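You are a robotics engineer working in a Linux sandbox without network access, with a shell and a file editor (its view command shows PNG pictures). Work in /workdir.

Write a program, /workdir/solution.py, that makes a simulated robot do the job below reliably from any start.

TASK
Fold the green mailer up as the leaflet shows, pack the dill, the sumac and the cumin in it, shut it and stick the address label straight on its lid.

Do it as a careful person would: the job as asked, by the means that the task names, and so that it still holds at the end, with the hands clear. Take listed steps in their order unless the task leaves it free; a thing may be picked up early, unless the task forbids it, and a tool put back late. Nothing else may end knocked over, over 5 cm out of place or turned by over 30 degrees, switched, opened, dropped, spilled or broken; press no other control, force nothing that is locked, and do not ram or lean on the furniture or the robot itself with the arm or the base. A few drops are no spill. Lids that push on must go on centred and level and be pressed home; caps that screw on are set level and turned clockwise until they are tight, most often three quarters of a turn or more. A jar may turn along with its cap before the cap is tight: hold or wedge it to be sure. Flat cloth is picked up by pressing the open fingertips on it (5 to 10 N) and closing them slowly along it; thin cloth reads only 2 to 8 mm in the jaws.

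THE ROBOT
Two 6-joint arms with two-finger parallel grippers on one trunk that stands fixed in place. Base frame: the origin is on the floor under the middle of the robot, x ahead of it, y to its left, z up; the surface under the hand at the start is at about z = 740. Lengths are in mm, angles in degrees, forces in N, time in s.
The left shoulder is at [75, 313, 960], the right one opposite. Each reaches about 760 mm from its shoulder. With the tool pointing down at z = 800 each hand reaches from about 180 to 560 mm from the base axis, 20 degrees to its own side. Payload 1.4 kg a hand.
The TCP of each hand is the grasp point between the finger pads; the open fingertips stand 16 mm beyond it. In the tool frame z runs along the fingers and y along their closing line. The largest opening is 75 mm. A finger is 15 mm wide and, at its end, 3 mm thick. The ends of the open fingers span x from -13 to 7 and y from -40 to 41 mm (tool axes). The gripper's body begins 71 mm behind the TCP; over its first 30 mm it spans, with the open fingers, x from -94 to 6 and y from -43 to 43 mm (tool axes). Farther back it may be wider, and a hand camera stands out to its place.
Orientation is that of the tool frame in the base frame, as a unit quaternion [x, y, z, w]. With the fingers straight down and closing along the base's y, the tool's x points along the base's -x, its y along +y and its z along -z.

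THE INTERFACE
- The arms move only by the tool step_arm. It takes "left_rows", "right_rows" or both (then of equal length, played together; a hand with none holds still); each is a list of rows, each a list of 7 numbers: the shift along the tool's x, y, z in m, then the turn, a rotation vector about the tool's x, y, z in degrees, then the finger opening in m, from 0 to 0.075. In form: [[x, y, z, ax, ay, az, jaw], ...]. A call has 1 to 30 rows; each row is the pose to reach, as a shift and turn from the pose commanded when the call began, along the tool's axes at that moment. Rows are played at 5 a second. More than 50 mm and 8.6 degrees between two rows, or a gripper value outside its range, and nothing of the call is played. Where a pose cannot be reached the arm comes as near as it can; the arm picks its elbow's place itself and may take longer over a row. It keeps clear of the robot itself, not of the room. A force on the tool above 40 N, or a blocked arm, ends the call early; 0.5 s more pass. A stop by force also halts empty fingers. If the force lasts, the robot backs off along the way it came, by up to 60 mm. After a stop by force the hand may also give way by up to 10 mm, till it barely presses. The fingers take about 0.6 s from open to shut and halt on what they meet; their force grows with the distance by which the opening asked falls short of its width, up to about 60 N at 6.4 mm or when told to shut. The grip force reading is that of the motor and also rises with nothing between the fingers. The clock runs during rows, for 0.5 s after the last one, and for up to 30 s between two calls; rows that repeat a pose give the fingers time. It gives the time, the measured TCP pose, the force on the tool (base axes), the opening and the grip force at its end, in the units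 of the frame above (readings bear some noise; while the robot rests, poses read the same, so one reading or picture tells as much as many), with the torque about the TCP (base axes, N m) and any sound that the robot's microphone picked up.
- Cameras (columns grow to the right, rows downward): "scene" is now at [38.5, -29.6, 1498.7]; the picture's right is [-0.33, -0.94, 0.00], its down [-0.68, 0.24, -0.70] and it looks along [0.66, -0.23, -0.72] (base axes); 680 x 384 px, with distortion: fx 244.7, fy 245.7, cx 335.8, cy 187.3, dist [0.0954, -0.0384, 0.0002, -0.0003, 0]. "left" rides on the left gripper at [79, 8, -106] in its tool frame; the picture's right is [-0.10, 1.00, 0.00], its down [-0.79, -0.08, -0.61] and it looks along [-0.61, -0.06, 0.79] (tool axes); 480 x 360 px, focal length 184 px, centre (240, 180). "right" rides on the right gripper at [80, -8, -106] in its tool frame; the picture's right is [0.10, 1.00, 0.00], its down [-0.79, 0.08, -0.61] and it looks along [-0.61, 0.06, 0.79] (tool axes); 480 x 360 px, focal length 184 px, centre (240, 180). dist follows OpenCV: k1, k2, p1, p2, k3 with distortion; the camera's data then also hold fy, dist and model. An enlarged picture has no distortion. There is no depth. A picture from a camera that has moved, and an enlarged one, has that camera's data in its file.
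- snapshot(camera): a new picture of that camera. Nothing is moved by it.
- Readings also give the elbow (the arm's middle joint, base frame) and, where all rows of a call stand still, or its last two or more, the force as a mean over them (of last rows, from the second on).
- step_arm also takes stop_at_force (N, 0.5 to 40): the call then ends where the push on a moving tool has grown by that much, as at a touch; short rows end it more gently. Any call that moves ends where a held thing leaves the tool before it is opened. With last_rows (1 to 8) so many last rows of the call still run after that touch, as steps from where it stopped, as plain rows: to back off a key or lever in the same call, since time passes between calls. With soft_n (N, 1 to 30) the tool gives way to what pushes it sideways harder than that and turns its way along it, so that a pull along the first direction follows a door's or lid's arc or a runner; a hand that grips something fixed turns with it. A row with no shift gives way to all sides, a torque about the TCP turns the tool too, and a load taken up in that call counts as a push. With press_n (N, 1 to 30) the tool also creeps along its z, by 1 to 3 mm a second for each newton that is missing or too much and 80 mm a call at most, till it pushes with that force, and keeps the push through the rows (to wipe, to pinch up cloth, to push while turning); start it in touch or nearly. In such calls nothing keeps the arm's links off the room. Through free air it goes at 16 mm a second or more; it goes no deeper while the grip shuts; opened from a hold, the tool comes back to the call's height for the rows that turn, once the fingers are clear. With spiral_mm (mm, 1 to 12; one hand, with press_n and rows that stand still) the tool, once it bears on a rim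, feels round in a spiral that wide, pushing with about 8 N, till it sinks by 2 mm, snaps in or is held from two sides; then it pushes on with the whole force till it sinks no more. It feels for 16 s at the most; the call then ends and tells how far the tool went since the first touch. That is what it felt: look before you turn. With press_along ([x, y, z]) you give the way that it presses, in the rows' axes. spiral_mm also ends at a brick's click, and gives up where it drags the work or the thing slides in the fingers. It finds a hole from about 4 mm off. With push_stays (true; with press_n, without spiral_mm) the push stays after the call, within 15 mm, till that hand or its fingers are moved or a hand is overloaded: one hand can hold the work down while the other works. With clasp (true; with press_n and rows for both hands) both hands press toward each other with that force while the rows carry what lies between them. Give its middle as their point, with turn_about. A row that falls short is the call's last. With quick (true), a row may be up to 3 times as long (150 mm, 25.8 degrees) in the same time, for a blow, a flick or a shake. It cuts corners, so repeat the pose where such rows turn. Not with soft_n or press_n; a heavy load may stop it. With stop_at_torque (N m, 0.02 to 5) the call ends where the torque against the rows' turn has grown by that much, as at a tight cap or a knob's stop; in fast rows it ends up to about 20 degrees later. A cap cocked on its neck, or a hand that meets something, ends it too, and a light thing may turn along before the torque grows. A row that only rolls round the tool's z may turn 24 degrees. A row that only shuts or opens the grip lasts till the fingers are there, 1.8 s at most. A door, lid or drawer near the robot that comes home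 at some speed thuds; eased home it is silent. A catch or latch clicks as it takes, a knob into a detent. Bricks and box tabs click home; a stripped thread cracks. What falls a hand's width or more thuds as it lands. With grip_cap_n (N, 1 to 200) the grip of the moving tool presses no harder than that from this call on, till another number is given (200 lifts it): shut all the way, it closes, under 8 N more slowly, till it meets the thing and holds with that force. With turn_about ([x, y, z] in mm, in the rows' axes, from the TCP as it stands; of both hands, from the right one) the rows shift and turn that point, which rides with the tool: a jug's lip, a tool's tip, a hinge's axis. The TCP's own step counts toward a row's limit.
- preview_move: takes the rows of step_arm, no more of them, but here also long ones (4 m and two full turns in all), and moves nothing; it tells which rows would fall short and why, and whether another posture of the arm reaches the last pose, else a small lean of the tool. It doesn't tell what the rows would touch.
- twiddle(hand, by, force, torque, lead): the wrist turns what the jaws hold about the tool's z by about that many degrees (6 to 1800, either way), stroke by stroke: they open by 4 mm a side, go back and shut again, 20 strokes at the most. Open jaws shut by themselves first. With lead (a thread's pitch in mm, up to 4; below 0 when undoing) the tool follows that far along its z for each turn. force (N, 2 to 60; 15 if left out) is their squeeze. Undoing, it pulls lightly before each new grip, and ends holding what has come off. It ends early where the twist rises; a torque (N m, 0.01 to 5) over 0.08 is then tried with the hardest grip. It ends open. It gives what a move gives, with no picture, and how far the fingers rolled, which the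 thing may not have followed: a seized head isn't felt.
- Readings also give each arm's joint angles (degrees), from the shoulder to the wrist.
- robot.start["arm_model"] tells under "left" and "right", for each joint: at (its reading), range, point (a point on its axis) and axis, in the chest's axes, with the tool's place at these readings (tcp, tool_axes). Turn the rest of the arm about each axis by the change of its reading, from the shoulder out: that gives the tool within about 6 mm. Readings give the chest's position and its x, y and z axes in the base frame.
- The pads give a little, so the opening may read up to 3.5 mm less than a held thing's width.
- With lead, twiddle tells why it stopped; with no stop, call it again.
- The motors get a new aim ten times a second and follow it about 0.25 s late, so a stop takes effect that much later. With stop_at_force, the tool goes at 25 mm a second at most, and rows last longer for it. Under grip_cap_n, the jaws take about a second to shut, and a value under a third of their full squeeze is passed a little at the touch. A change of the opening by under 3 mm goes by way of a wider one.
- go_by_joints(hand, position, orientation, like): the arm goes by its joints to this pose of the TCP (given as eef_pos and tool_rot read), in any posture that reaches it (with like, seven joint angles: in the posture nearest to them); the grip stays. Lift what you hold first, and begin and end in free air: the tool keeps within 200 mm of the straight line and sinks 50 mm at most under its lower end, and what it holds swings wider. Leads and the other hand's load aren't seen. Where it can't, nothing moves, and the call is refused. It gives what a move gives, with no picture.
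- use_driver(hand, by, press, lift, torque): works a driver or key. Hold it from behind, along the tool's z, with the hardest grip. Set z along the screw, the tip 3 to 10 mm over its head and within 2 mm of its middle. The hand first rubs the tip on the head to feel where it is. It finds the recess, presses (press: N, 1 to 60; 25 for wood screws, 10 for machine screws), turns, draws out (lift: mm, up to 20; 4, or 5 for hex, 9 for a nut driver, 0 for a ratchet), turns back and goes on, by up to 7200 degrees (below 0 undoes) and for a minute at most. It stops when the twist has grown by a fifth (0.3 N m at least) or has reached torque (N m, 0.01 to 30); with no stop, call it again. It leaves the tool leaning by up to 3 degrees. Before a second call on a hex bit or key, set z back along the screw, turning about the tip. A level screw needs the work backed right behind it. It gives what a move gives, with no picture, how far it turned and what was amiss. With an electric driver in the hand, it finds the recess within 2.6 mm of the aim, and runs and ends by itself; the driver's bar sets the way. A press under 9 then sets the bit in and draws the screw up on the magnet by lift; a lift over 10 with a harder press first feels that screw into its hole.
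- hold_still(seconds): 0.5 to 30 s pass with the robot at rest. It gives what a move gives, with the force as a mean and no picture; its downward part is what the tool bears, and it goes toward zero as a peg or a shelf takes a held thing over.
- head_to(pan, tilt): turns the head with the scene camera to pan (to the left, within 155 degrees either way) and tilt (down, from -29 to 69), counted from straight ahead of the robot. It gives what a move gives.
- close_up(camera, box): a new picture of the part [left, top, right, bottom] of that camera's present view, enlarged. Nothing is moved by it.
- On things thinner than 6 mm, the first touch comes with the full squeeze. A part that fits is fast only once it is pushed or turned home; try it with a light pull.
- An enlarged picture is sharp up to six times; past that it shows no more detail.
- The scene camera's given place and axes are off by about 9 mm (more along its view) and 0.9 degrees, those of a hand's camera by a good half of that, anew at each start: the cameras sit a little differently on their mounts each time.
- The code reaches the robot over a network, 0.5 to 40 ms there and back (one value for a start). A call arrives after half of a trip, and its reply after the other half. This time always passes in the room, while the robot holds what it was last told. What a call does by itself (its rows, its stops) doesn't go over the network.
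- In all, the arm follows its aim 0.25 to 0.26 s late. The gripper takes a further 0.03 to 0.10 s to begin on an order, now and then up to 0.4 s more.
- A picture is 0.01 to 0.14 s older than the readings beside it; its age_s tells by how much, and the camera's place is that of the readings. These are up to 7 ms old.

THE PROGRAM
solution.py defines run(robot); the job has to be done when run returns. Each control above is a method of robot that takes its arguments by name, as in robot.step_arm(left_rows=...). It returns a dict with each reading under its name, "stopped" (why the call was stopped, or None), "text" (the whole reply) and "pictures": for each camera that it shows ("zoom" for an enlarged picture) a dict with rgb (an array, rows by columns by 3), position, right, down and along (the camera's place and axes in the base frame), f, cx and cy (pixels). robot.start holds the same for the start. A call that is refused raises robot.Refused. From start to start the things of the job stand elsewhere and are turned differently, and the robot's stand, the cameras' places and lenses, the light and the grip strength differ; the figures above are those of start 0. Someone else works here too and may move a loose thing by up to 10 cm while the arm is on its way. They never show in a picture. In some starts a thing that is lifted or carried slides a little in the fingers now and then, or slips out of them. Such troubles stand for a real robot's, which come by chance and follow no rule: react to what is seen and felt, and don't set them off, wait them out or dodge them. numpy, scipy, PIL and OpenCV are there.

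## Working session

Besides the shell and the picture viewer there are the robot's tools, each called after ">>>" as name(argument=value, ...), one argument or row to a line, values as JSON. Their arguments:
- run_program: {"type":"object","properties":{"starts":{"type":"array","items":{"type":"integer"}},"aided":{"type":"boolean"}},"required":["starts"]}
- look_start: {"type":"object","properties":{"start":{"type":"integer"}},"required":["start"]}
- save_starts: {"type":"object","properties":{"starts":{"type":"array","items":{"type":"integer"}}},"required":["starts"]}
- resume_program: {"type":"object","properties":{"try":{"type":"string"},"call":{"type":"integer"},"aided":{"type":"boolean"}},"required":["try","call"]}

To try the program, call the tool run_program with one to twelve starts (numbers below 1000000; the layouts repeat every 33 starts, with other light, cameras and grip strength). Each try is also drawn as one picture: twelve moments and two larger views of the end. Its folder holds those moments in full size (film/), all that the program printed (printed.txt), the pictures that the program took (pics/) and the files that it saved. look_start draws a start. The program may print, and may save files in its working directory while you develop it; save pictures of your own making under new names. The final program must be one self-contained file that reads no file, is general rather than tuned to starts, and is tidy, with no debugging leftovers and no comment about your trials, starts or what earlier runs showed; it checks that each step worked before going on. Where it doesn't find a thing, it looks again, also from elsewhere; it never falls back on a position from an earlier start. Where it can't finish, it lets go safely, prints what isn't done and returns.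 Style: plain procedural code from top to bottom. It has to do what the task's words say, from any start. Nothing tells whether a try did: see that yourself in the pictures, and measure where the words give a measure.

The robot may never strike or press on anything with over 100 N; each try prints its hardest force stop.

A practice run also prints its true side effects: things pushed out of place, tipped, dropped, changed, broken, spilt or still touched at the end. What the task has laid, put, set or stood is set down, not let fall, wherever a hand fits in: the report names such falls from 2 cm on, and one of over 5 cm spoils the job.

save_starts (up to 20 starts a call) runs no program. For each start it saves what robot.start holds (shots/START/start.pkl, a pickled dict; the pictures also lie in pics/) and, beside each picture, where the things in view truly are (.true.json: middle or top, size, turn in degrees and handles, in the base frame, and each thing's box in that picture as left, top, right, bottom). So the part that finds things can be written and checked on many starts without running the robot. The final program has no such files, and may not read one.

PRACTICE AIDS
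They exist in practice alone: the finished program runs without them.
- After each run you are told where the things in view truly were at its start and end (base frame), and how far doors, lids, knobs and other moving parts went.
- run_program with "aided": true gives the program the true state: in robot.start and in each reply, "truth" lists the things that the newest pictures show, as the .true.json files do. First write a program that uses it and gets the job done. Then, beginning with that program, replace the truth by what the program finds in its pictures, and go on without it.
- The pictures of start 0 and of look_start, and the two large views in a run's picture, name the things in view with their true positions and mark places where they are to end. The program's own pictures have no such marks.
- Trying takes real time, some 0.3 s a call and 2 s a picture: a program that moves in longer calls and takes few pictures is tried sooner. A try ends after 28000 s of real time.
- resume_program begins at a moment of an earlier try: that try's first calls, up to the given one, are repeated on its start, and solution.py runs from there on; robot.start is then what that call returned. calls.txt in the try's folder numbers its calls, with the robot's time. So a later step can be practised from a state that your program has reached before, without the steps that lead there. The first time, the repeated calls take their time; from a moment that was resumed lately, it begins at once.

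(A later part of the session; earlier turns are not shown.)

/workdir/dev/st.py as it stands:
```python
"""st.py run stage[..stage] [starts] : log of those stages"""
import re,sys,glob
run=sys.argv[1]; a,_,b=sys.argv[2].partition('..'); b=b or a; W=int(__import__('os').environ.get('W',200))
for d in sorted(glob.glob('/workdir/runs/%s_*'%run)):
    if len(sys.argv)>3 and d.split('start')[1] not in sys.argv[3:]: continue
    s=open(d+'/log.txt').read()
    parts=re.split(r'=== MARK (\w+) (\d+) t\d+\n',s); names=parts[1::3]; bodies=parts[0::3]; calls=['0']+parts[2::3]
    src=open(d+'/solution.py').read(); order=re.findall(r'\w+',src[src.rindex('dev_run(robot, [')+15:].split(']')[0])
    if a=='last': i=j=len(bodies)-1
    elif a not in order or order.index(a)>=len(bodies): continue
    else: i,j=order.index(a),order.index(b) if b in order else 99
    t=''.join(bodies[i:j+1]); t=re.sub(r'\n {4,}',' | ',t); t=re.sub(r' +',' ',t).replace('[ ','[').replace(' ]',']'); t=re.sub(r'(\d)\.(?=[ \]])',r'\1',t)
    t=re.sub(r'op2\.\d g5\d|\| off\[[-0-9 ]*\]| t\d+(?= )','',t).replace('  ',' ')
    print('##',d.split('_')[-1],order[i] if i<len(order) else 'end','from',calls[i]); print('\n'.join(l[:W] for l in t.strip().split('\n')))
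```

>>> run_program(
  starts=[214,215,217,218,219,221,223,224,226,227],
)

```text
start 214: the program ran to its end; ended at 842 s after 570 calls; force stops 0; side effects: none; picture: runs/070_start214/film.png
truly, at the start (base frame, mm): green mailer middle [419.0, -71.0, 741.0], turned -68.0 degrees; dill middle [511.0, 259.0, 759.0], turned 58.0 degrees; green mailer inside top [423.0, -70.0, 743.0], turned -68.0 degrees; sumac middle [439.0, 304.0, 759.0], turned 58.0 degrees; cumin middle [367.0, 349.0, 759.0], turned 58.0 degrees; address label middle [433.0, -364.0, 815.0], turned -80.0 degrees; green mailer front wall middle [351.0, -98.0, 741.0], turned to 0.0 degrees (shut 90.0, open 0.0); green mailer left front ear middle [312.0, 4.0, 741.0], turned to -0.0 degrees (shut 90.0, open 0.0); green mailer right front ear middle [393.0, -200.0, 741.0], turned to -0.0 degrees (shut 90.0, open 0.0); green mailer left outer wall middle [375.0, 40.0, 741.0], turned to -0.0 degrees (shut 90.0, open 0.0); green mailer right outer wall middle [463.0, -183.0, 741.0], turned to -0.0 degrees (shut 90.0, open 0.0); green mailer back wall middle [487.0, -44.0, 741.0], turned to -0.0 degrees (shut 90.0, open 0.0); green mailer left wall top middle [364.0, 68.0, 741.0], turned to -0.0 degrees (shut 90.0, open 0.0); green mailer right wall top middle [474.0, -211.0, 741.0], turned to -0.0 degrees (shut 90.0, open 0.0); green mailer left inner wall middle [353.0, 95.0, 741.0], turned to -0.0 degrees (shut 90.0, open 0.0); green mailer left back ear middle [445.0, 57.0, 741.0], turned to 0.0 degrees (shut 90.0, open 0.0)
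truly, at the end (base frame, mm): green mailer middle [393.0, -5.0, 741.0], turned -89.0 degrees; dill middle [399.0, -54.0, 754.0], turned 3.0 degrees; cumin middle [396.0, 40.0, 754.0], turned -13.0 degrees; address label middle [398.0, -24.0, 794.0], turned -88.0 degrees; white parcel board middle [439.0, 304.0, 744.0], turned 58.0 degrees; label feeder middle [480.0, -356.0, 777.0], turned -80.0 degrees; green mailer left wall top middle [391.0, 86.0, 795.0], turned to 81.5 degrees (shut 90.0, open 0.0); green mailer left front ear middle [364.0, 85.0, 767.0], turned to 89.4 degrees (shut 90.0, open 0.0); green mailer left outer wall middle [391.0, 89.0, 768.0], turned to 89.5 degrees (shut 90.0, open 0.0); green mailer left inner wall middle [392.0, 82.0, 770.0], turned to 97.7 degrees (shut 90.0, open 0.0); green mailer left lid wing middle [393.0, 78.0, 773.0], turned to 88.8 degrees (shut 90.0, open 0.0)
truly, parts that move: green mailer front wall turns from 90 (shut) to 0 (open) degrees: 0 at the start, -1.6 to 136.1 on the way, 88.4 at the end; green mailer left front ear turns from 90 (shut) to 0 (open) degrees: -0 at the start, -3.2 to 168.2 on the way, 89.4 at the end; green mailer right front ear turns from 90 (shut) to 0 (open) degrees: -0 at the start, -3.2 to 167.1 on the way, 89.4 at the end; green mailer left outer wall turns from 90 (shut) to 0 (open) degrees: -0 at the start, -0.1 to 90.5 on the way, 89.5 at the end; green mailer right outer wall turns from 90 (shut) to 0 (open) degrees: -0 at the start, -0.1 to 90.5 on the way, 89.5 at the end; green mailer back wall turns from 90 (shut) to 0 (open) degrees: -0 at the start, -0 to 91.5 on the way, 91.4 at the end; green mailer left wall top turns from 90 (shut) to 0 (open) degrees: -0 at the start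, -0 to 98.6 on the way, 81.5 at the end; green mailer right wall top turns from 90 (shut) to 0 (open) degrees: -0 at the start, -0.7 to 98.6 on the way, 83 at the end
Trouble in rolling the right side: made-up trouble.
The mailer is folded, packed, shut and labelled.

start 215: the program ran to its end; ended at 876 s after 610 calls; force stops 0; side effects: none; picture: runs/070_start215/film.png
truly, at the start (base frame, mm): green mailer middle [392.0, -9.0, 741.0], turned -99.0 degrees; dill middle [614.0, 417.0, 759.0], turned 143.0 degrees; green mailer inside top [396.0, -9.0, 743.0], turned -99.0 degrees; sumac middle [563.0, 350.0, 759.0], turned 143.0 degrees; cumin middle [512.0, 282.0, 759.0], turned 143.0 degrees; address label middle [498.0, -358.0, 815.0], turned -106.0 degrees; green mailer right front ear middle [304.0, -105.0, 741.0], turned to -0.0 degrees (shut 90.0, open 0.0); green mailer front wall middle [321.0, 3.0, 741.0], turned to 0.0 degrees (shut 90.0, open 0.0); green mailer right outer wall middle [373.0, -127.0, 741.0], turned to -0.0 degrees (shut 90.0, open 0.0); green mailer right wall top middle [368.0, -156.0, 741.0], turned to -0.0 degrees (shut 90.0, open 0.0); green mailer right inner wall middle [364.0, -185.0, 741.0], turned to 0.0 degrees (shut 90.0, open 0.0); green mailer right back ear middle [445.0, -128.0, 741.0], turned to 0.0 degrees (shut 90.0, open 0.0); green mailer back wall middle [465.0, -20.0, 741.0], turned to -0.0 degrees (shut 90.0, open 0.0); green mailer left front ear middle [340.0, 111.0, 741.0], turned to -0.0 degrees (shut 90.0, open 0.0); green mailer left outer wall middle [412.0, 110.0, 741.0], turned to -0.0 degrees (shut 90.0, open 0.0); green mailer right lid wing middle [519.0, -131.0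, 741.0], turned to 0.0 degrees (shut 90.0, open 0.0)
truly, at the end (base frame, mm): green mailer middle [417.0, 15.0, 741.0], turned -84.0 degrees; cumin middle [422.0, 65.0, 754.0], turned 88.0 degrees; address label middle [421.0, -1.0, 794.0], turned -83.0 degrees; label feeder middle [544.0, -372.0, 777.0], turned -106.0 degrees; white parcel board middle [566.0, 353.0, 744.0], turned 143.0 degrees; green mailer left wall top middle [407.0, 105.0, 795.0], turned to 81.8 degrees (shut 90.0, open 0.0); green mailer left front ear middle [381.0, 102.0, 767.0], turned to 89.4 degrees (shut 90.0, open 0.0); green mailer left outer wall middle [407.0, 108.0, 768.0], turned to 89.5 degrees (shut 90.0, open 0.0)
truly, parts that move: green mailer right front ear turns from 90 (shut) to 0 (open) degrees: -0 at the start, -3.2 to 169.1 on the way, 89.4 at the end; green mailer front wall turns from 90 (shut) to 0 (open) degrees: 0 at the start, -1.7 to 136.1 on the way, 88.8 at the end; green mailer right outer wall turns from 90 (shut) to 0 (open) degrees: -0 at the start, -0.2 to 90.5 on the way, 89.5 at the end; green mailer right wall top turns from 90 (shut) to 0 (open) degrees: -0 at the start, -0.7 to 98.5 on the way, 94 at the end; green mailer right inner wall turns from 90 (shut) to 0 (open) degrees: 0 at the start, 0 to 109.5 on the way, 85.2 at the end; green mailer right back ear turns from 90 (shut) to 0 (open) degrees: 0 at the start, -3.3 to 152.9 on the way, 89.4 at the end; green mailer back wall turns from 90 (shut) to 0 (open) degrees: -0 at the start, -0 to 91.5 on the way, 91.4 at the end; green mailer left front ear turns from 90 (shut) to 0 (open) degrees: -0 at the start, -3.2 to 166.9 on the way, 89.4 at the end
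Trouble in rolling the left side: made-up trouble.
Trouble in lower_lid: the lid crease stands at only 15 degrees.
The mailer is folded, packed, shut and labelled.

start 217: the program ran to its end; ended at 863 s after 588 calls; force stops 0; side effects: none; picture: runs/070_start217/film.png
truly, at the start (base frame, mm): green mailer middle [365.0, -44.0, 741.0], turned -89.0 degrees; dill middle [336.0, 478.0, 759.0], turned -147.0 degrees; green mailer inside top [369.0, -44.0, 743.0], turned -89.0 degrees; sumac middle [382.0, 407.0, 759.0], turned -147.0 degrees; cumin middle [428.0, 335.0, 759.0], turned -147.0 degrees; address label middle [399.0, -329.0, 815.0], turned -109.0 degrees; green mailer front wall middle [293.0, -44.0, 741.0], turned to 0.0 degrees (shut 90.0, open 0.0); green mailer left front ear middle [293.0, 66.0, 741.0], turned to -0.0 degrees (shut 90.0, open 0.0); green mailer right front ear middle [295.0, -154.0, 741.0], turned to -0.0 degrees (shut 90.0, open 0.0); green mailer left outer wall middle [364.0, 76.0, 741.0], turned to -0.0 degrees (shut 90.0, open 0.0); green mailer right outer wall middle [367.0, -164.0, 741.0], turned to -0.0 degrees (shut 90.0, open 0.0); green mailer back wall middle [439.0, -43.0, 741.0], turned to -0.0 degrees (shut 90.0, open 0.0); green mailer left wall top middle [364.0, 106.0, 741.0], turned to -0.0 degrees (shut 90.0, open 0.0); green mailer right wall top middle [367.0, -193.0, 741.0], turned to -0.0 degrees (shut 90.0, open 0.0); green mailer left back ear middle [436.0, 67.0, 741.0], turned to 0.0 degrees (shut 90.0, open 0.0); green mailer left inner wall middle [364.0, 135.0, 741.0], turned to -0.0 degrees (shut 90.0, open 0.0)
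truly, at the end (base frame, mm): green mailer middle [411.0, 20.0, 741.0], turned -87.0 degrees; dill middle [422.0, -29.0, 754.0], turned 123.0 degrees; cumin middle [416.0, 68.0, 754.0], turned 153.0 degrees; address label middle [416.0, 3.0, 794.0], turned -87.0 degrees; white parcel board middle [388.0, 408.0, 744.0], turned -146.0 degrees; label feeder middle [445.0, -345.0, 777.0], turned -109.0 degrees; green mailer left wall top middle [407.0, 110.0, 795.0], turned to 81.5 degrees (shut 90.0, open 0.0); green mailer left front ear middle [379.0, 109.0, 767.0], turned to 89.4 degrees (shut 90.0, open 0.0); green mailer left outer wall middle [406.0, 114.0, 768.0], turned to 89.5 degrees (shut 90.0, open 0.0); green mailer left inner wall middle [407.0, 106.0, 770.0], turned to 97.7 degrees (shut 90.0, open 0.0)
truly, parts that move: green mailer front wall turns from 90 (shut) to 0 (open) degrees: 0 at the start, -1.6 to 135.8 on the way, 88.8 at the end; green mailer left front ear turns from 90 (shut) to 0 (open) degrees: -0 at the start, -2.7 to 167.1 on the way, 89.4 at the end; green mailer right front ear turns from 90 (shut) to 0 (open) degrees: -0 at the start, -2.7 to 165.8 on the way, 89.4 at the end; green mailer left outer wall turns from 90 (shut) to 0 (open) degrees: -0 at the start, -0.1 to 90.5 on the way, 89.5 at the end; green mailer right outer wall turns from 90 (shut) to 0 (open) degrees: -0 at the start, -0.1 to 90.5 on the way, 89.5 at the end; green mailer back wall turns from 90 (shut) to 0 (open) degrees: -0 at the start, -0 to 91.5 on the way, 91.4 at the end; green mailer left wall top turns from 90 (shut) to 0 (open) degrees: -0 at the start, -0 to 97.3 on the way, 81.5 at the end; green mailer right wall top turns from 90 (shut)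 to 0 (open) degrees: -0 at the start, -0.7 to 97.5 on the way, 91.1 at the end
Trouble in rolling the left side: made-up trouble.
The mailer is folded, packed, shut and labelled.

start 218: the program ran to its end; ended at 926 s after 633 calls; force stops 0; side effects: none; picture: runs/070_start218/film.png
truly, at the start (base frame, mm): green mailer middle [469.0, 16.0, 741.0], turned -126.0 degrees; dill middle [785.0, 366.0, 759.0], turned 109.0 degrees; green mailer inside top [472.0, 14.0, 743.0], turned -126.0 degrees; sumac middle [705.0, 337.0, 759.0], turned 109.0 degrees; cumin middle [624.0, 309.0, 759.0], turned 109.0 degrees; address label middle [450.0, -345.0, 815.0], turned -93.0 degrees; green mailer right front ear middle [347.0, -31.0, 741.0], turned to -0.0 degrees (shut 90.0, open 0.0); green mailer right inner wall middle [364.0, -129.0, 741.0], turned to 0.0 degrees (shut 90.0, open 0.0); green mailer right wall top middle [381.0, -105.0, 741.0], turned to -0.0 degrees (shut 90.0, open 0.0); green mailer right outer wall middle [399.0, -81.0, 741.0], turned to -0.0 degrees (shut 90.0, open 0.0); green mailer left front ear middle [476.0, 147.0, 741.0], turned to -0.0 degrees (shut 90.0, open 0.0); green mailer front wall middle [410.0, 59.0, 741.0], turned to 0.0 degrees (shut 90.0, open 0.0); green mailer right back ear middle [463.0, -115.0, 741.0], turned to 0.0 degrees (shut 90.0, open 0.0); green mailer left outer wall middle [540.0, 113.0, 741.0], turned to -0.0 degrees (shut 90.0, open 0.0); green mailer left wall top middle [557.0, 137.0, 741.0], turned to -0.0 degrees (shut 90.0, open 0.0); green mailer left inner wall middle [574.0, 161.0, 741.0], turned to -0.0 degrees (shut 90.0, open 0.0)
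truly, at the end (base frame, mm): green mailer middle [414.0, 16.0, 741.0], turned -88.0 degrees; dill middle [417.0, 66.0, 754.0], turned 31.0 degrees; address label middle [419.0, -5.0, 794.0], turned -88.0 degrees; label feeder middle [498.0, -348.0, 777.0], turned -93.0 degrees; green mailer left wall top middle [411.0, 106.0, 795.0], turned to 81.2 degrees (shut 90.0, open 0.0); green mailer left front ear middle [383.0, 105.0, 767.0], turned to 89.4 degrees (shut 90.0, open 0.0); green mailer left outer wall middle [411.0, 110.0, 768.0], turned to 89.5 degrees (shut 90.0, open 0.0)
truly, parts that move: green mailer right front ear turns from 90 (shut) to 0 (open) degrees: -0 at the start, -3 to 169.5 on the way, 89.4 at the end; green mailer right inner wall turns from 90 (shut) to 0 (open) degrees: 0 at the start, 0 to 99.4 on the way, 96.6 at the end; green mailer right wall top turns from 90 (shut) to 0 (open) degrees: -0 at the start, -0.8 to 99.1 on the way, 82.6 at the end; green mailer right outer wall turns from 90 (shut) to 0 (open) degrees: -0 at the start, -0.1 to 90.4 on the way, 89.5 at the end; green mailer left front ear turns from 90 (shut) to 0 (open) degrees: -0 at the start, -3 to 167.3 on the way, 89.4 at the end; green mailer front wall turns from 90 (shut) to 0 (open) degrees: 0 at the start, -0.6 to 136 on the way, 87.8 at the end; green mailer right back ear turns from 90 (shut) to 0 (open) degrees: 0 at the start, -4 to 145.5 on the way, 89.4 at the end; green mailer left outer wall turns from 90 (shut) to 0 (open) degrees: -0 at the start, -0.1 to 90.5 on the way, 89.5 at the end
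Trouble in rolling the right side: made-up trouble.
The mailer is folded, packed, shut and labelled.

start 219: the program ran to its end; ended at 868 s after 578 calls; force stops 0; side effects: none; picture: runs/070_start219/film.png
truly, at the start (base frame, mm): green mailer middle [365.0, -27.0, 741.0], turned -81.0 degrees; dill middle [560.0, 285.0, 759.0], turned 77.0 degrees; green mailer inside top [368.0, -27.0, 743.0], turned -81.0 degrees; sumac middle [477.0, 305.0, 759.0], turned 77.0 degrees; cumin middle [394.0, 325.0, 759.0], turned 77.0 degrees; address label middle [395.0, -344.0, 815.0], turned -117.0 degrees; green mailer right front ear middle [312.0, -147.0, 741.0], turned to -0.0 degrees (shut 90.0, open 0.0); green mailer front wall middle [293.0, -39.0, 741.0], turned to 0.0 degrees (shut 90.0, open 0.0); green mailer right outer wall middle [384.0, -146.0, 741.0], turned to -0.0 degrees (shut 90.0, open 0.0); green mailer right wall top middle [389.0, -175.0, 741.0], turned to -0.0 degrees (shut 90.0, open 0.0); green mailer right inner wall middle [393.0, -204.0, 741.0], turned to 0.0 degrees (shut 90.0, open 0.0); green mailer right back ear middle [453.0, -124.0, 741.0], turned to 0.0 degrees (shut 90.0, open 0.0); green mailer back wall middle [437.0, -15.0, 741.0], turned to -0.0 degrees (shut 90.0, open 0.0); green mailer left front ear middle [276.0, 70.0, 741.0], turned to -0.0 degrees (shut 90.0, open 0.0); green mailer left outer wall middle [345.0, 91.0, 741.0], turned to -0.0 degrees (shut 90.0, open 0.0); green mailer right lid wing middle [523.0, -104.0, 741.0], turned to 0.0 degrees (shut 90.0, open 0.0)
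truly, at the end (base frame, mm): green mailer middle [406.0, 5.0, 741.0], turned -87.0 degrees; dill middle [417.0, -45.0, 754.0], turned 22.0 degrees; cumin middle [412.0, 47.0, 754.0], turned 15.0 degrees; address label middle [410.0, -12.0, 794.0], turned -87.0 degrees; label feeder middle [438.0, -366.0, 777.0], turned -117.0 degrees; white parcel board middle [477.0, 305.0, 744.0], turned 77.0 degrees; green mailer left wall top middle [401.0, 95.0, 795.0], turned to 82.4 degrees (shut 90.0, open 0.0); green mailer left front ear middle [374.0, 94.0, 767.0], turned to 89.4 degrees (shut 90.0, open 0.0); green mailer left outer wall middle [401.0, 99.0, 768.0], turned to 89.5 degrees (shut 90.0, open 0.0)
truly, parts that move: green mailer right front ear turns from 90 (shut) to 0 (open) degrees: -0 at the start, -3.2 to 169.3 on the way, 89.4 at the end; green mailer front wall turns from 90 (shut) to 0 (open) degrees: 0 at the start, -1.8 to 136.1 on the way, 88.8 at the end; green mailer right outer wall turns from 90 (shut) to 0 (open) degrees: -0 at the start, -0.1 to 90.4 on the way, 89.5 at the end; green mailer right wall top turns from 90 (shut) to 0 (open) degrees: -0 at the start, -0.7 to 98.6 on the way, 80.1 at the end; green mailer right inner wall turns from 90 (shut) to 0 (open) degrees: 0 at the start, 0 to 108.2 on the way, 99 at the end; green mailer right back ear turns from 90 (shut) to 0 (open) degrees: 0 at the start, -4 to 159.8 on the way, 89.4 at the end; green mailer back wall turns from 90 (shut) to 0 (open) degrees: -0 at the start, -0 to 91.5 on the way, 91.4 at the end; green mailer left front ear turns from 90 (shut) to 0 (open) degrees: -0 at the start, -3.2 to 167.9 on the way, 89.4 at the end
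Trouble in rolling the left side: made-up trouble.
The mailer is folded, packed, shut and labelled.

start 221: the program ran to its end; ended at 839 s after 579 calls; force stops 0; side effects: none; picture: runs/070_start221/film.png
truly, at the start (base frame, mm): green mailer middle [456.0, -11.0, 741.0], turned -63.0 degrees; dill middle [450.0, 377.0, 759.0], turned -90.0 degrees; green mailer inside top [460.0, -9.0, 743.0], turned -63.0 degrees; sumac middle [535.0, 377.0, 759.0], turned -90.0 degrees; cumin middle [620.0, 377.0, 759.0], turned -90.0 degrees; address label middle [484.0, -342.0, 815.0], turned -112.0 degrees; label feeder middle [529.0, -360.0, 777.0], turned -112.0 degrees; green mailer right front ear middle [443.0, -141.0, 741.0], turned to -0.0 degrees (shut 90.0, open 0.0); white parcel board middle [535.0, 377.0, 744.0], turned -90.0 degrees; green mailer right inner wall middle [538.0, -170.0, 741.0], turned to 0.0 degrees (shut 90.0, open 0.0); green mailer right wall top middle [525.0, -144.0, 741.0], turned to -0.0 degrees (shut 90.0, open 0.0); green mailer right outer wall middle [511.0, -118.0, 741.0], turned to -0.0 degrees (shut 90.0, open 0.0); green mailer front wall middle [391.0, -44.0, 741.0], turned to 0.0 degrees (shut 90.0, open 0.0)
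truly, at the end (base frame, mm): green mailer middle [411.0, 37.0, 741.0], turned -91.0 degrees; cumin middle [418.0, 91.0, 754.0], turned -157.0 degrees; address label middle [413.0, 19.0, 794.0], turned -91.0 degrees; label feeder middle [529.0, -360.0, 777.0], turned -112.0 degrees; white parcel board middle [536.0, 378.0, 744.0], turned -90.0 degrees; green mailer left wall top middle [413.0, 127.0, 795.0], turned to 81.6 degrees (shut 90.0, open 0.0); green mailer left front ear middle [385.0, 127.0, 767.0], turned to 89.4 degrees (shut 90.0, open 0.0); green mailer left outer wall middle [413.0, 130.0, 768.0], turned to 89.5 degrees (shut 90.0, open 0.0); green mailer left inner wall middle [413.0, 123.0, 770.0], turned to 97.5 degrees (shut 90.0, open 0.0); green mailer left lid wing middle [414.0, 119.0, 773.0], turned to 88.8 degrees (shut 90.0, open 0.0)
truly, parts that move: green mailer right front ear turns from 90 (shut) to 0 (open) degrees: -0 at the start, -2.6 to 168.1 on the way, 89.4 at the end; green mailer right inner wall turns from 90 (shut) to 0 (open) degrees: 0 at the start, 0 to 99.8 on the way, 96 at the end; green mailer right wall top turns from 90 (shut) to 0 (open) degrees: -0 at the start, -0.6 to 98.9 on the way, 83.1 at the end; green mailer right outer wall turns from 90 (shut) to 0 (open) degrees: -0 at the start, -0.1 to 90.5 on the way, 89.5 at the end; green mailer front wall turns from 90 (shut) to 0 (open) degrees: 0 at the start, -0.6 to 135.7 on the way, 87.2 at the end; green mailer left inner wall turns from 90 (shut) to 0 (open) degrees: -0 at the start, -0 to 103.6 on the way, 97.5 at the end; green mailer left wall top turns from 90 (shut) to 0 (open) degrees: -0 at the start, -0 to 98.5 on the way, 81.6 at the end; green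 mailer back wall turns from 90 (shut) to 0 (open) degrees: -0 at the start, -0 to 95.6 on the way, 91.4 at the end
Trouble in rolling the right side: made-up trouble.
The mailer is folded, packed, shut and labelled.

start 223: the program ran to its end; ended at 829 s after 554 calls; force stops 0; side effects: none; picture: runs/070_start223/film.png
truly, at the start (base frame, mm): green mailer middle [454.0, 94.0, 741.0], turned -85.0 degrees; dill middle [505.0, 513.0, 759.0], turned -143.0 degrees; green mailer inside top [458.0, 95.0, 743.0], turned -85.0 degrees; sumac middle [556.0, 445.0, 759.0], turned -143.0 degrees; cumin middle [608.0, 378.0, 759.0], turned -143.0 degrees; address label middle [525.0, -287.0, 815.0], turned -60.0 degrees; green mailer right front ear middle [392.0, -21.0, 741.0], turned to -0.0 degrees (shut 90.0, open 0.0); green mailer front wall middle [382.0, 89.0, 741.0], turned to 0.0 degrees (shut 90.0, open 0.0); green mailer right outer wall middle [464.0, -25.0, 741.0], turned to -0.0 degrees (shut 90.0, open 0.0); green mailer right wall top middle [466.0, -55.0, 741.0], turned to -0.0 degrees (shut 90.0, open 0.0); green mailer right inner wall middle [468.0, -84.0, 741.0], turned to 0.0 degrees (shut 90.0, open 0.0); green mailer left front ear middle [375.0, 198.0, 741.0], turned to -0.0 degrees (shut 90.0, open 0.0); green mailer right back ear middle [534.0, -10.0, 741.0], turned to 0.0 degrees (shut 90.0, open 0.0); green mailer back wall middle [527.0, 100.0, 741.0], turned to -0.0 degrees (shut 90.0, open 0.0); green mailer left outer wall middle [445.0, 214.0, 741.0], turned to -0.0 degrees (shut 90.0, open 0.0); green mailer left wall top middle [443.0, 244.0, 741.0], turned to -0.0 degrees (shut 90.0, open 0.0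)
truly, at the end (base frame, mm): green mailer middle [410.0, 26.0, 741.0], turned -88.0 degrees; cumin middle [416.0, 76.0, 754.0], turned 154.0 degrees; address label middle [412.0, 5.0, 794.0], turned -89.0 degrees; white parcel board middle [556.0, 445.0, 744.0], turned -143.0 degrees; label feeder middle [567.0, -263.0, 777.0], turned -60.0 degrees; green mailer left wall top middle [408.0, 116.0, 795.0], turned to 82.4 degrees (shut 90.0, open 0.0); green mailer left front ear middle [379.0, 115.0, 768.0], turned to 89.3 degrees (shut 90.0, open 0.0); green mailer left outer wall middle [408.0, 119.0, 768.0], turned to 89.5 degrees (shut 90.0, open 0.0); green mailer left inner wall middle [408.0, 112.0, 770.0], turned to 96.7 degrees (shut 90.0, open 0.0); green mailer left lid wing middle [409.0, 108.0, 773.0], turned to 88.8 degrees (shut 90.0, open 0.0)
truly, parts that move: green mailer right front ear turns from 90 (shut) to 0 (open) degrees: -0 at the start, -2.2 to 162.3 on the way, 89.3 at the end; green mailer front wall turns from 90 (shut) to 0 (open) degrees: 0 at the start, -1.4 to 135.5 on the way, 84.3 at the end; green mailer right outer wall turns from 90 (shut) to 0 (open) degrees: -0 at the start, -0.1 to 90.4 on the way, 89.5 at the end; green mailer right wall top turns from 90 (shut) to 0 (open) degrees: -0 at the start, -0.7 to 98.9 on the way, 83.2 at the end; green mailer right inner wall turns from 90 (shut) to 0 (open) degrees: 0 at the start, 0 to 107.3 on the way, 96 at the end; green mailer left front ear turns from 90 (shut) to 0 (open) degrees: -0 at the start, -2.2 to 168.3 on the way, 89.3 at the end; green mailer right back ear turns from 90 (shut) to 0 (open) degrees: 0 at the start, -3.9 to 153 on the way, 89.4 at the end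; green mailer back wall turns from 90 (shut) to 0 (open) degrees: -0 at the start, -0 to 95.8 on the way, 91.4 at the end
Trouble in rolling the right side: made-up trouble.
The mailer is folded, packed, shut and labelled.

start 224: the program ran to its end; ended at 877 s after 587 calls; force stops 0; side effects: none; picture: runs/070_start224/film.png
truly, at the start (base frame, mm): green mailer middle [467.0, 72.0, 741.0], turned -79.0 degrees; dill middle [546.0, 499.0, 759.0], turned -156.0 degrees; green mailer inside top [471.0, 73.0, 743.0], turned -79.0 degrees; sumac middle [580.0, 422.0, 759.0], turned -156.0 degrees; cumin middle [615.0, 344.0, 759.0], turned -156.0 degrees; address label middle [535.0, -223.0, 815.0], turned -118.0 degrees; label feeder middle [577.0, -245.0, 777.0], turned -118.0 degrees; green mailer right inner wall middle [501.0, -104.0, 741.0], turned to 0.0 degrees (shut 90.0, open 0.0); green mailer right front ear middle [417.0, -49.0, 741.0], turned to -0.0 degrees (shut 90.0, open 0.0); green mailer right wall top middle [495.0, -75.0, 741.0], turned to -0.0 degrees (shut 90.0, open 0.0); white parcel board middle [580.0, 422.0, 744.0], turned -156.0 degrees; green mailer right outer wall middle [490.0, -46.0, 741.0], turned to -0.0 degrees (shut 90.0, open 0.0)
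truly, at the end (base frame, mm): green mailer middle [398.0, 11.0, 741.0], turned -87.0 degrees; cumin middle [403.0, 60.0, 754.0], turned 128.0 degrees; address label middle [402.0, -13.0, 794.0], turned -87.0 degrees; white parcel board middle [581.0, 424.0, 744.0], turned -156.0 degrees; green mailer left wall top middle [393.0, 101.0, 795.0], turned to 81.6 degrees (shut 90.0, open 0.0); green mailer left front ear middle [366.0, 99.0, 767.0], turned to 89.4 degrees (shut 90.0, open 0.0); green mailer left outer wall middle [393.0, 104.0, 768.0], turned to 89.5 degrees (shut 90.0, open 0.0); green mailer left inner wall middle [393.0, 97.0, 770.0], turned to 97.6 degrees (shut 90.0, open 0.0)
truly, parts that move: green mailer right inner wall turns from 90 (shut) to 0 (open) degrees: 0 at the start, 0 to 101.2 on the way, 97.1 at the end; green mailer right front ear turns from 90 (shut) to 0 (open) degrees: -0 at the start, -3.1 to 157.4 on the way, 89.4 at the end; green mailer right wall top turns from 90 (shut) to 0 (open) degrees: -0 at the start, -0.6 to 99 on the way, 82 at the end; green mailer right outer wall turns from 90 (shut) to 0 (open) degrees: -0 at the start, -0.1 to 90.5 on the way, 89.5 at the end; green mailer left inner wall turns from 90 (shut) to 0 (open) degrees: -0 at the start, -0 to 107.8 on the way, 97.6 at the end; green mailer left wall top turns from 90 (shut) to 0 (open) degrees: -0 at the start, -0 to 98 on the way, 81.6 at the end; green mailer left front ear turns from 90 (shut) to 0 (open) degrees: -0 at the start, -3.1 to 168 on the way, 89.4 at the end; green mailer left outer wall turns from 90 (shut) to 0 (open) degrees: -0 at the start, -0.1 to 90.5 on the way, 89.5 at the end
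Trouble in rolling the right side: made-up trouble.
The mailer is folded, packed, shut and labelled.

start 226: the program ran to its end; ended at 922 s after 618 calls; force stops 0; side effects: none; picture: runs/070_start226/film.png
truly, at the start (base frame, mm): green mailer middle [459.0, 6.0, 741.0], turned -76.0 degrees; dill middle [435.0, 444.0, 759.0], turned -163.0 degrees; green mailer inside top [463.0, 7.0, 743.0], turned -76.0 degrees; sumac middle [461.0, 363.0, 759.0], turned -163.0 degrees; cumin middle [486.0, 282.0, 759.0], turned -163.0 degrees; address label middle [432.0, -369.0, 815.0], turned -103.0 degrees; label feeder middle [478.0, -381.0, 777.0], turned -103.0 degrees; green mailer left inner wall middle [417.0, 180.0, 741.0], turned to -0.0 degrees (shut 90.0, open 0.0); green mailer left wall top middle [424.0, 152.0, 741.0], turned to -0.0 degrees (shut 90.0, open 0.0); white parcel board middle [461.0, 363.0, 744.0], turned -163.0 degrees; green mailer left front ear middle [364.0, 96.0, 741.0], turned to -0.0 degrees (shut 90.0, open 0.0); green mailer left outer wall middle [431.0, 123.0, 741.0], turned to -0.0 degrees (shut 90.0, open 0.0); green mailer left back ear middle [503.0, 130.0, 741.0], turned to 0.0 degrees (shut 90.0, open 0.0); green mailer right front ear middle [416.0, -117.0, 741.0], turned to -0.0 degrees (shut 90.0, open 0.0); green mailer right inner wall middle [502.0, -167.0, 741.0], turned to 0.0 degrees (shut 90.0, open 0.0); green mailer left lid wing middle [576.0, 139.0, 741.0], turned to 0.0 degrees (shut 90.0, open 0.0)
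truly, at the end (base frame, mm): green mailer middle [413.0, 0.0, 741.0], turned -91.0 degrees; dill middle [418.0, -53.0, 754.0], turned 114.0 degrees; cumin middle [421.0, 45.0, 754.0], turned 138.0 degrees; address label middle [378.0, -355.0, 740.0], turned -58.0 degrees; label feeder middle [479.0, -381.0, 777.0], turned -103.0 degrees; white parcel board middle [461.0, 363.0, 744.0], turned -163.0 degrees; green mailer left wall top middle [414.0, 90.0, 795.0], turned to 82.3 degrees (shut 90.0, open 0.0)
truly, parts that move: green mailer left inner wall turns from 90 (shut) to 0 (open) degrees: -0 at the start, -0 to 108.9 on the way, 96.8 at the end; green mailer left wall top turns from 90 (shut) to 0 (open) degrees: -0 at the start, -0 to 98.6 on the way, 82.3 at the end; green mailer left front ear turns from 90 (shut) to 0 (open) degrees: -0 at the start, -2.1 to 168.2 on the way, 89.4 at the end; green mailer left outer wall turns from 90 (shut) to 0 (open) degrees: -0 at the start, -0.1 to 90.5 on the way, 89.5 at the end; green mailer left back ear turns from 90 (shut) to 0 (open) degrees: 0 at the start, -1.1 to 155.6 on the way, 89.4 at the end; green mailer right front ear turns from 90 (shut) to 0 (open) degrees: -0 at the start, -2.1 to 169.4 on the way, 89.4 at the end; green mailer right inner wall turns from 90 (shut) to 0 (open) degrees: 0 at the start, 0 to 108.6 on the way, 98.4 at the end; green mailer left lid wing turns from 90 (shut) to 0 (open) degrees: 0 at the start, 0 to 152.2 on the way, 88.8 at the end
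Trouble in rolling the left side: made-up trouble.
The label does not show in the hand; it is laid as it was gripped.
Trouble in press_label: the label does not lie straight on the lid.
Trouble in press_label: the label does not lie straight on the lid.
Not done: pressing the label down.

start 227: the program ran to its end; ended at 869 s after 594 calls; force stops 0; side effects: none; picture: runs/070_start227/film.png
truly, at the start (base frame, mm): green mailer middle [489.0, -115.0, 741.0], turned -79.0 degrees; dill middle [466.0, 304.0, 759.0], turned -129.0 degrees; green mailer inside top [493.0, -115.0, 743.0], turned -79.0 degrees; sumac middle [532.0, 251.0, 759.0], turned -129.0 degrees; cumin middle [599.0, 198.0, 759.0], turned -129.0 degrees; address label middle [617.0, -434.0, 815.0], turned -53.0 degrees; green mailer front wall middle [418.0, -130.0, 741.0], turned to 0.0 degrees (shut 90.0, open 0.0); green mailer left front ear middle [398.0, -22.0, 741.0], turned to -0.0 degrees (shut 90.0, open 0.0); green mailer right front ear middle [441.0, -237.0, 741.0], turned to -0.0 degrees (shut 90.0, open 0.0); green mailer left outer wall middle [466.0, 2.0, 741.0], turned to -0.0 degrees (shut 90.0, open 0.0); green mailer right outer wall middle [513.0, -233.0, 741.0], turned to -0.0 degrees (shut 90.0, open 0.0); green mailer left wall top middle [460.0, 31.0, 741.0], turned to -0.0 degrees (shut 90.0, open 0.0); green mailer left inner wall middle [454.0, 60.0, 741.0], turned to -0.0 degrees (shut 90.0, open 0.0); green mailer back wall middle [561.0, -101.0, 741.0], turned to -0.0 degrees (shut 90.0, open 0.0); green mailer right inner wall middle [525.0, -291.0, 741.0], turned to 0.0 degrees (shut 90.0, open 0.0); green mailer left back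 ear middle [538.0, 6.0, 741.0], turned to 0.0 degrees (shut 90.0, open 0.0)
truly, at the end (base frame, mm): green mailer middle [452.0, -14.0, 741.0], turned -75.0 degrees; cumin middle [447.0, 31.0, 754.0], turned -163.0 degrees; address label middle [461.0, -37.0, 794.0], turned -75.0 degrees; white parcel board middle [532.0, 251.0, 744.0], turned -129.0 degrees
truly, parts that move: green mailer front wall turns from 90 (shut) to 0 (open) degrees: 0 at the start, 0 to 135.4 on the way, 88.8 at the end; green mailer left front ear turns from 90 (shut) to 0 (open) degrees: -0 at the start, -2.1 to 168.4 on the way, 89.4 at the end; green mailer right front ear turns from 90 (shut) to 0 (open) degrees: -0 at the start, -2.1 to 168.6 on the way, 89.4 at the end; green mailer left outer wall turns from 90 (shut) to 0 (open) degrees: -0 at the start, -0.1 to 90.5 on the way, 89.5 at the end; green mailer right outer wall turns from 90 (shut) to 0 (open) degrees: -0 at the start, -0.1 to 90.4 on the way, 89.5 at the end; green mailer left wall top turns from 90 (shut) to 0 (open) degrees: -0 at the start, -0 to 98.4 on the way, 91.1 at the end; green mailer left inner wall turns from 90 (shut) to 0 (open) degrees: -0 at the start, -0 to 108.4 on the way, 88.2 at the end; green mailer back wall turns from 90 (shut) to 0 (open) degrees: -0 at the start, -0.2 to 93.9 on the way, 91.4 at the end
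Trouble in rolling the right side: made-up trouble.
The mailer is folded, packed, shut and labelled.
```

```bash
cd /workdir && ls src dev backup && cat src/x.py && mkdir -p backup/src070 && cp src/*.py backup/src070/ && cat src/p7_label.py
```

```text
backup:
sol067.py
src067

dev:
a1.py
a2.py
a3.py
a4.py
b.sh
build.py
cal.py
calc.py
cases.pkl
chk.py
clk.py
clr.py
ctl.py
ctl2.py
e1.py
e10.py
e11.py
e12.py
e13.py
e2.py
e3.py
e4.py
e5.py
e6.py
e7.py
e8.py
e9.py
ed.py
final.py
fit0.py
geo.py
index.py
kin.py
l.sh
last.sh
layouts.pkl
lib0.py
lk.py
mk.sh
mock.py
mock2.py
mockx.py
mont.py
off.py
pic.py
show.py
st.py
t1.py
tins.py
tl.py
tm.py
vis.py
viz.py

src:
aids.py
p1_arm.py
p2_see.py
p3_box.py
p3_things.py
p4_ready.py
p5_fold.py
p6_pack.py
p7_label.py
p8_run.py
x.py
_pinch_side = pinch_side


def pinch_side(hand, jaw, clicks):
    if hand not in DEV:
        DEV[hand] = 1; log('INJECT side', hand)
        if (int(abs(S['robot'].start['left_eef_pos'][0]) * 10) + HANDS.index(hand)) % 2:
            raise Trouble('made-up trouble')
        jaw = 19
    _pinch_side(hand, jaw, clicks)


# ---------------------------------------------------------------- the label

SPOT = np.array([19.0, 2.0])  # where the leaflet shows the label's middle
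FREE = 61.0  # so much of the label stands out of the pinch


def feeder_aim(place, camera, lean, jaw, y=0, z=0, back=0):
    """The right hand at the label's free end, with its pads aimed at the feeder's lip."""
    Q = grip_axes(camera, 0, -lean)
    return pose(np.array([0, y - 14, place[3] + z]) - (8 + back) * Q[:, 2], Q, jaw, place=place)


def label_approach(place):
    """The camera's side and the flattest lean with which the right hand gets at the label's free end."""
    for camera, lean in [(0, 60), (0, 55), (0, 50), (180, 60), (180, 55), (180, 50), (0, 45), (180, 45), (0, 40), (180, 40)]:
        ways = [feeder_aim(place, camera, lean, 30, *way) for way in ((0, 0, 0), (0, 0, 35), (0, 60, 25), (10, 60, 0))]
        if all(q is not None and q[2] < 168 for q in (reach(RIGHT, aim) for aim in ways)):
            return camera, lean
    raise Trouble("the label is out of reach")


def turn_mailer():
    """Turns the mailer toward the right hand, for when that has to take the label with its wrist turned over."""
    Q = own_axes(RIGHT, 0, 30, -20)
    for _ in range(4):
        short = -70 - S["box"][2]
        if short < 5:
            return
        start, end = (fingertip([70, y - 54, 22], Q) for y in (-12, 120 * sin(short)))
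        travel(right=[raised(start, 80), start])
        move(step=8, right=[end, end])
        travel(right=[changed(RIGHT, d) for d in ([0, -15, 0], [0, -15, 70], [110, -15, 80])])
        locate()
        log("turned", S["box"])
    raise Trouble("the mailer would not turn")


def take_label():
    """Pinches the label's free end and peels it off the feeder."""
    travel(left=[parked(LEFT)], right=[parked(RIGHT)])
    place = find_label()
    camera, lean = label_approach(place)
    if camera:
        turn_mailer()
    wide = 14 + 42 * cos(lean)
    log("label", place, camera, lean)

    def aim(*way):
        return feeder_aim(place, camera, lean, *way)

    swing(RIGHT, aim(wide, 0, 60, 25))
    for back, reaches in ((35, (24, 14, 8, 4, 2)), (18, (10, 5, 3))):
        move(step=15, right=[aim(wide, 0, 0, back)] * 2)
        cam = hand_view(RIGHT)[0]
        place, agree = fit_rim(cam, paper(cam, to_world(place[3] * UP, place), 3), label_rim, place, [8, 8, 4, 8], reaches)
        log("seen", place, agree)
    if agree < 0.4:
        raise Trouble("the label is not where it was seen")
    # The hand draws back as it closes, so that the lower finger lifts the label's end straight up and doesn't jam on it.
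    deep = 11 * cos(lean) / sin(lean)
    move(step=6, right=[aim(wide, 0, 0, 14), aim(wide, 0, 0, -deep)])
    trim(RIGHT)
    rq("deep", RIGHT); lpeek(place)
    move(right=[aim(12 + 22 * t, 0, 0, -deep * t) for t in np.linspace(1, 0, 7)])
    trim(RIGHT)
    rq("raised", RIGHT); lpeek(place)
    move(right=[aim(jaw) for jaw in (6, 0, 0, 0)])
    rq("pinched", RIGHT); lpeek(place)
    S["label"], S["camera side"] = "hand", camera
    move(step=5, right=[aim(0, 6, 14), aim(0, 15, 40), aim(0, 10, 60)])
    rq("peeled", RIGHT); lpeek(place)


def laying_aim(grip, slope, gap=0, jaw=0, out=0):
    """The right hand holding the label so that its far end is on its spot and it rises at that slope."""
    camera, lean, (x, y, yaw) = grip
    Q = turn(0, 0, yaw)
    return pose([SPOT[0] + x, SPOT[1] + 35 + y, LID + gap] + Q @ [0, -FREE * cos(slope) - out, FREE * sin(slope)], Q @ grip_axes(camera, 0, -lean), jaw)


def presser(x, y, gap=0, push=0):
    return fingertip([x, y, LID + gap], own_axes(LEFT, 0, 42, 0), -push * UP)


def label_in_hand(camera):
    """Shows the label to the head. Gives by how much its far end and its heading are off, as (x, y, yaw)."""
    views = [(yaw, lean) for yaw in ((35, 55) if camera else (60, 48, 36)) for lean in (62, 52)]
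    aims = [(laying_aim((camera, lean, (10, -15, yaw)), 90 - lean, 35), lean) for yaw, lean in views]
    for aim, lean in [view for view in aims if reach(RIGHT, view[0]) is not None][:3]:
        swing(RIGHT, aim)
        tip, R = where(RIGHT)
        axes = R @ grip_axes(camera, 0, -lean).T @ turn(lean - 90, 0, 0)

        def rim(x):
            (P, N), Q = rectangle(50, 70), axes @ turn(x[3], 0, 0) @ turn(0, 0, x[2])
            return tip + (P + [x[0], x[1] + FREE - 35, 0]) @ Q.T, N @ Q.T

        middle = tip + axes @ [0, FREE - 35, 0]
        zoom = scene_zoom(middle, 70)
        x, agree = fit_rim(zoom, paper(zoom, middle, 3), rim, [0, 0, 0, -3], [6, 6, 8, 3], (24, 12, 5, 3))
        log("in hand", x, agree); log_label()
        if agree > 0.35:
            return np.array([x[0] - FREE * sin(x[2]), x[1], x[2]])
    return None


def laying_lean(camera):
    """The flattest lean with which the right hand can lay the label."""
    for lean in range(60, 29, -5):
        aims = [laying_aim((camera, lean, np.zeros(3)), 7, gap, 7, out) for gap, out in ((0, 28), (70, 0))]
        if all(reach(RIGHT, aim) is not None for aim in aims):
            return lean
    raise Trouble("the lid is out of reach")


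def lay_label():
    """Lays the label on the lid from its far end on. The left hand holds it there while the right lets go."""
    camera, (x, y) = S["camera side"], SPOT
    error = label_in_hand(camera)
    if error is None:
        if see_label(S["feeder"], 16)[1] > 0.5:
            S["label"] = "feeder"
            raise Trouble("the label stayed on its feeder")
        print("The label does not show in the hand; it is laid as it was gripped.")
        error = np.zeros(3)
    locate()
    lean = laying_lean(camera)
    grip, slope = (camera, lean, -error), 90 - lean
    log("grip", grip)
    swing(RIGHT, laying_aim(grip, slope, 35))
    move(step=8, right=[laying_aim(grip, slope, 10)])
    trim(RIGHT)
    lpeek()
    S["label"] = "lid"
    move(step=4, right=[laying_aim(grip, a) for a in np.linspace(slope, 7, 3)])
    rq("laid", RIGHT); lpeek()
    travel(left=[presser(x - 90, 20, 50), presser(x, y + 18, 14)])
    move(step=5, left=[presser(x, y + 18), presser(x, y + 18, 0, 6)])
    rq("pinned", *HANDS); lpeek()
    move(right=[laying_aim(grip, 7, 3, 7)] * 3)
    move(step=4, right=[laying_aim(grip, 7, 3, 7, 25)])
    rq("drawn", *HANDS); lpeek()
    move(step=15, left=[presser(x, y + 18), presser(x - 50, y + 18, 30)])
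    travel(right=[pose([side, -50, LID + z], grip_axes(camera, 0, -slant), 7) for side, z, slant in ((22, 35, lean - 12), (100, 65, 22))])


def put_label_on():
    if S["label"] == "feeder":
        take_label()
    if S["label"] == "hand":
        lay_label()


def press_label():
    """Presses the label down all over, and checks that it lies straight on the shut lid."""
    x, y = SPOT
    swing(RIGHT, parked(RIGHT))
    locate()
    travel(left=[presser(x - 40, y, 30), presser(x, y + 31, 10)])
    trim(LEFT)
    for dx, way in ((0, 1), (-17, -1), (17, 1)):
        dabs = [(dy, gap, push) for dy in np.linspace(31, -31, 10) * way for gap, push in ((7, 0), (0, 0), (0, 6), (0, 6), (0, 0), (7, 0))]
        move(step=8, left=[presser(x + dx, y + dy, gap, push) for dy, gap, push in dabs])
        rq("rubbed", *HANDS)
    travel(left=[presser(-60, 0, 50), parked(LEFT)])
    locate()
    need("lid", 70)
    place, agree = see_label([*to_world([x, y, 0])[:2], S["box"][2], LID], 24)
    log("final", to_box(to_world([0, 0, 0], place)), place[2] - S["box"][2], agree); log_label(); log(true_angles())
    if agree < 0.5 or abs(place[2] - S["box"][2]) > 6:
        raise Trouble("the label does not lie straight on the lid")
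```

```bash
cd /workdir && W=170 python3 dev/st.py 070 put_label_on 226 | head -70
```

```text
## start226 put_label_on from 533
label [435 -354 -103 75] 1.00 
label [435.4 -353.9 -103.2 75] 0 50
seen [434.7 -358.3 -102.5 77.6] 1.0
seen [435.2 -359.3 -102.7 78.3] 1.0
#543 deep R[376 20 77] e[0 0 -1] F[0 0 3] r[2 0 0] op40.8 g0
#548 raised R[376 11 81] e[0 -2 -2] F[-1 -3 -3] op12.0 g1
#550 pinched R[377 15 86] e[2 2 3] F[-1 -1 1]
#552 peeled R[377 25 150] e[0 2 6] F[0 -1 -3]
in hand [0 0 0 -3] 0
in hand [0 0 0 -3] 0
in hand [0 0 0 -3] 0
grip (0, 50, array([-0., -0., -0]))
#567 laid R[19 -22 63] e[0 1 0] F[1 0 2] r[2 1 0]
#570 pinned L[19 20 57] e[0 0 -2] F[-3 -4 8] R[19 -22 63] e[0 1 0] F[2 0 2] r[2 1 0]
#573 drawn L[19 20 57] e[0 0 -2] F[-2 -3 8] R[23 -49 62] e[4 0 -4] F[-3 1 -2] op6.0 g0
```

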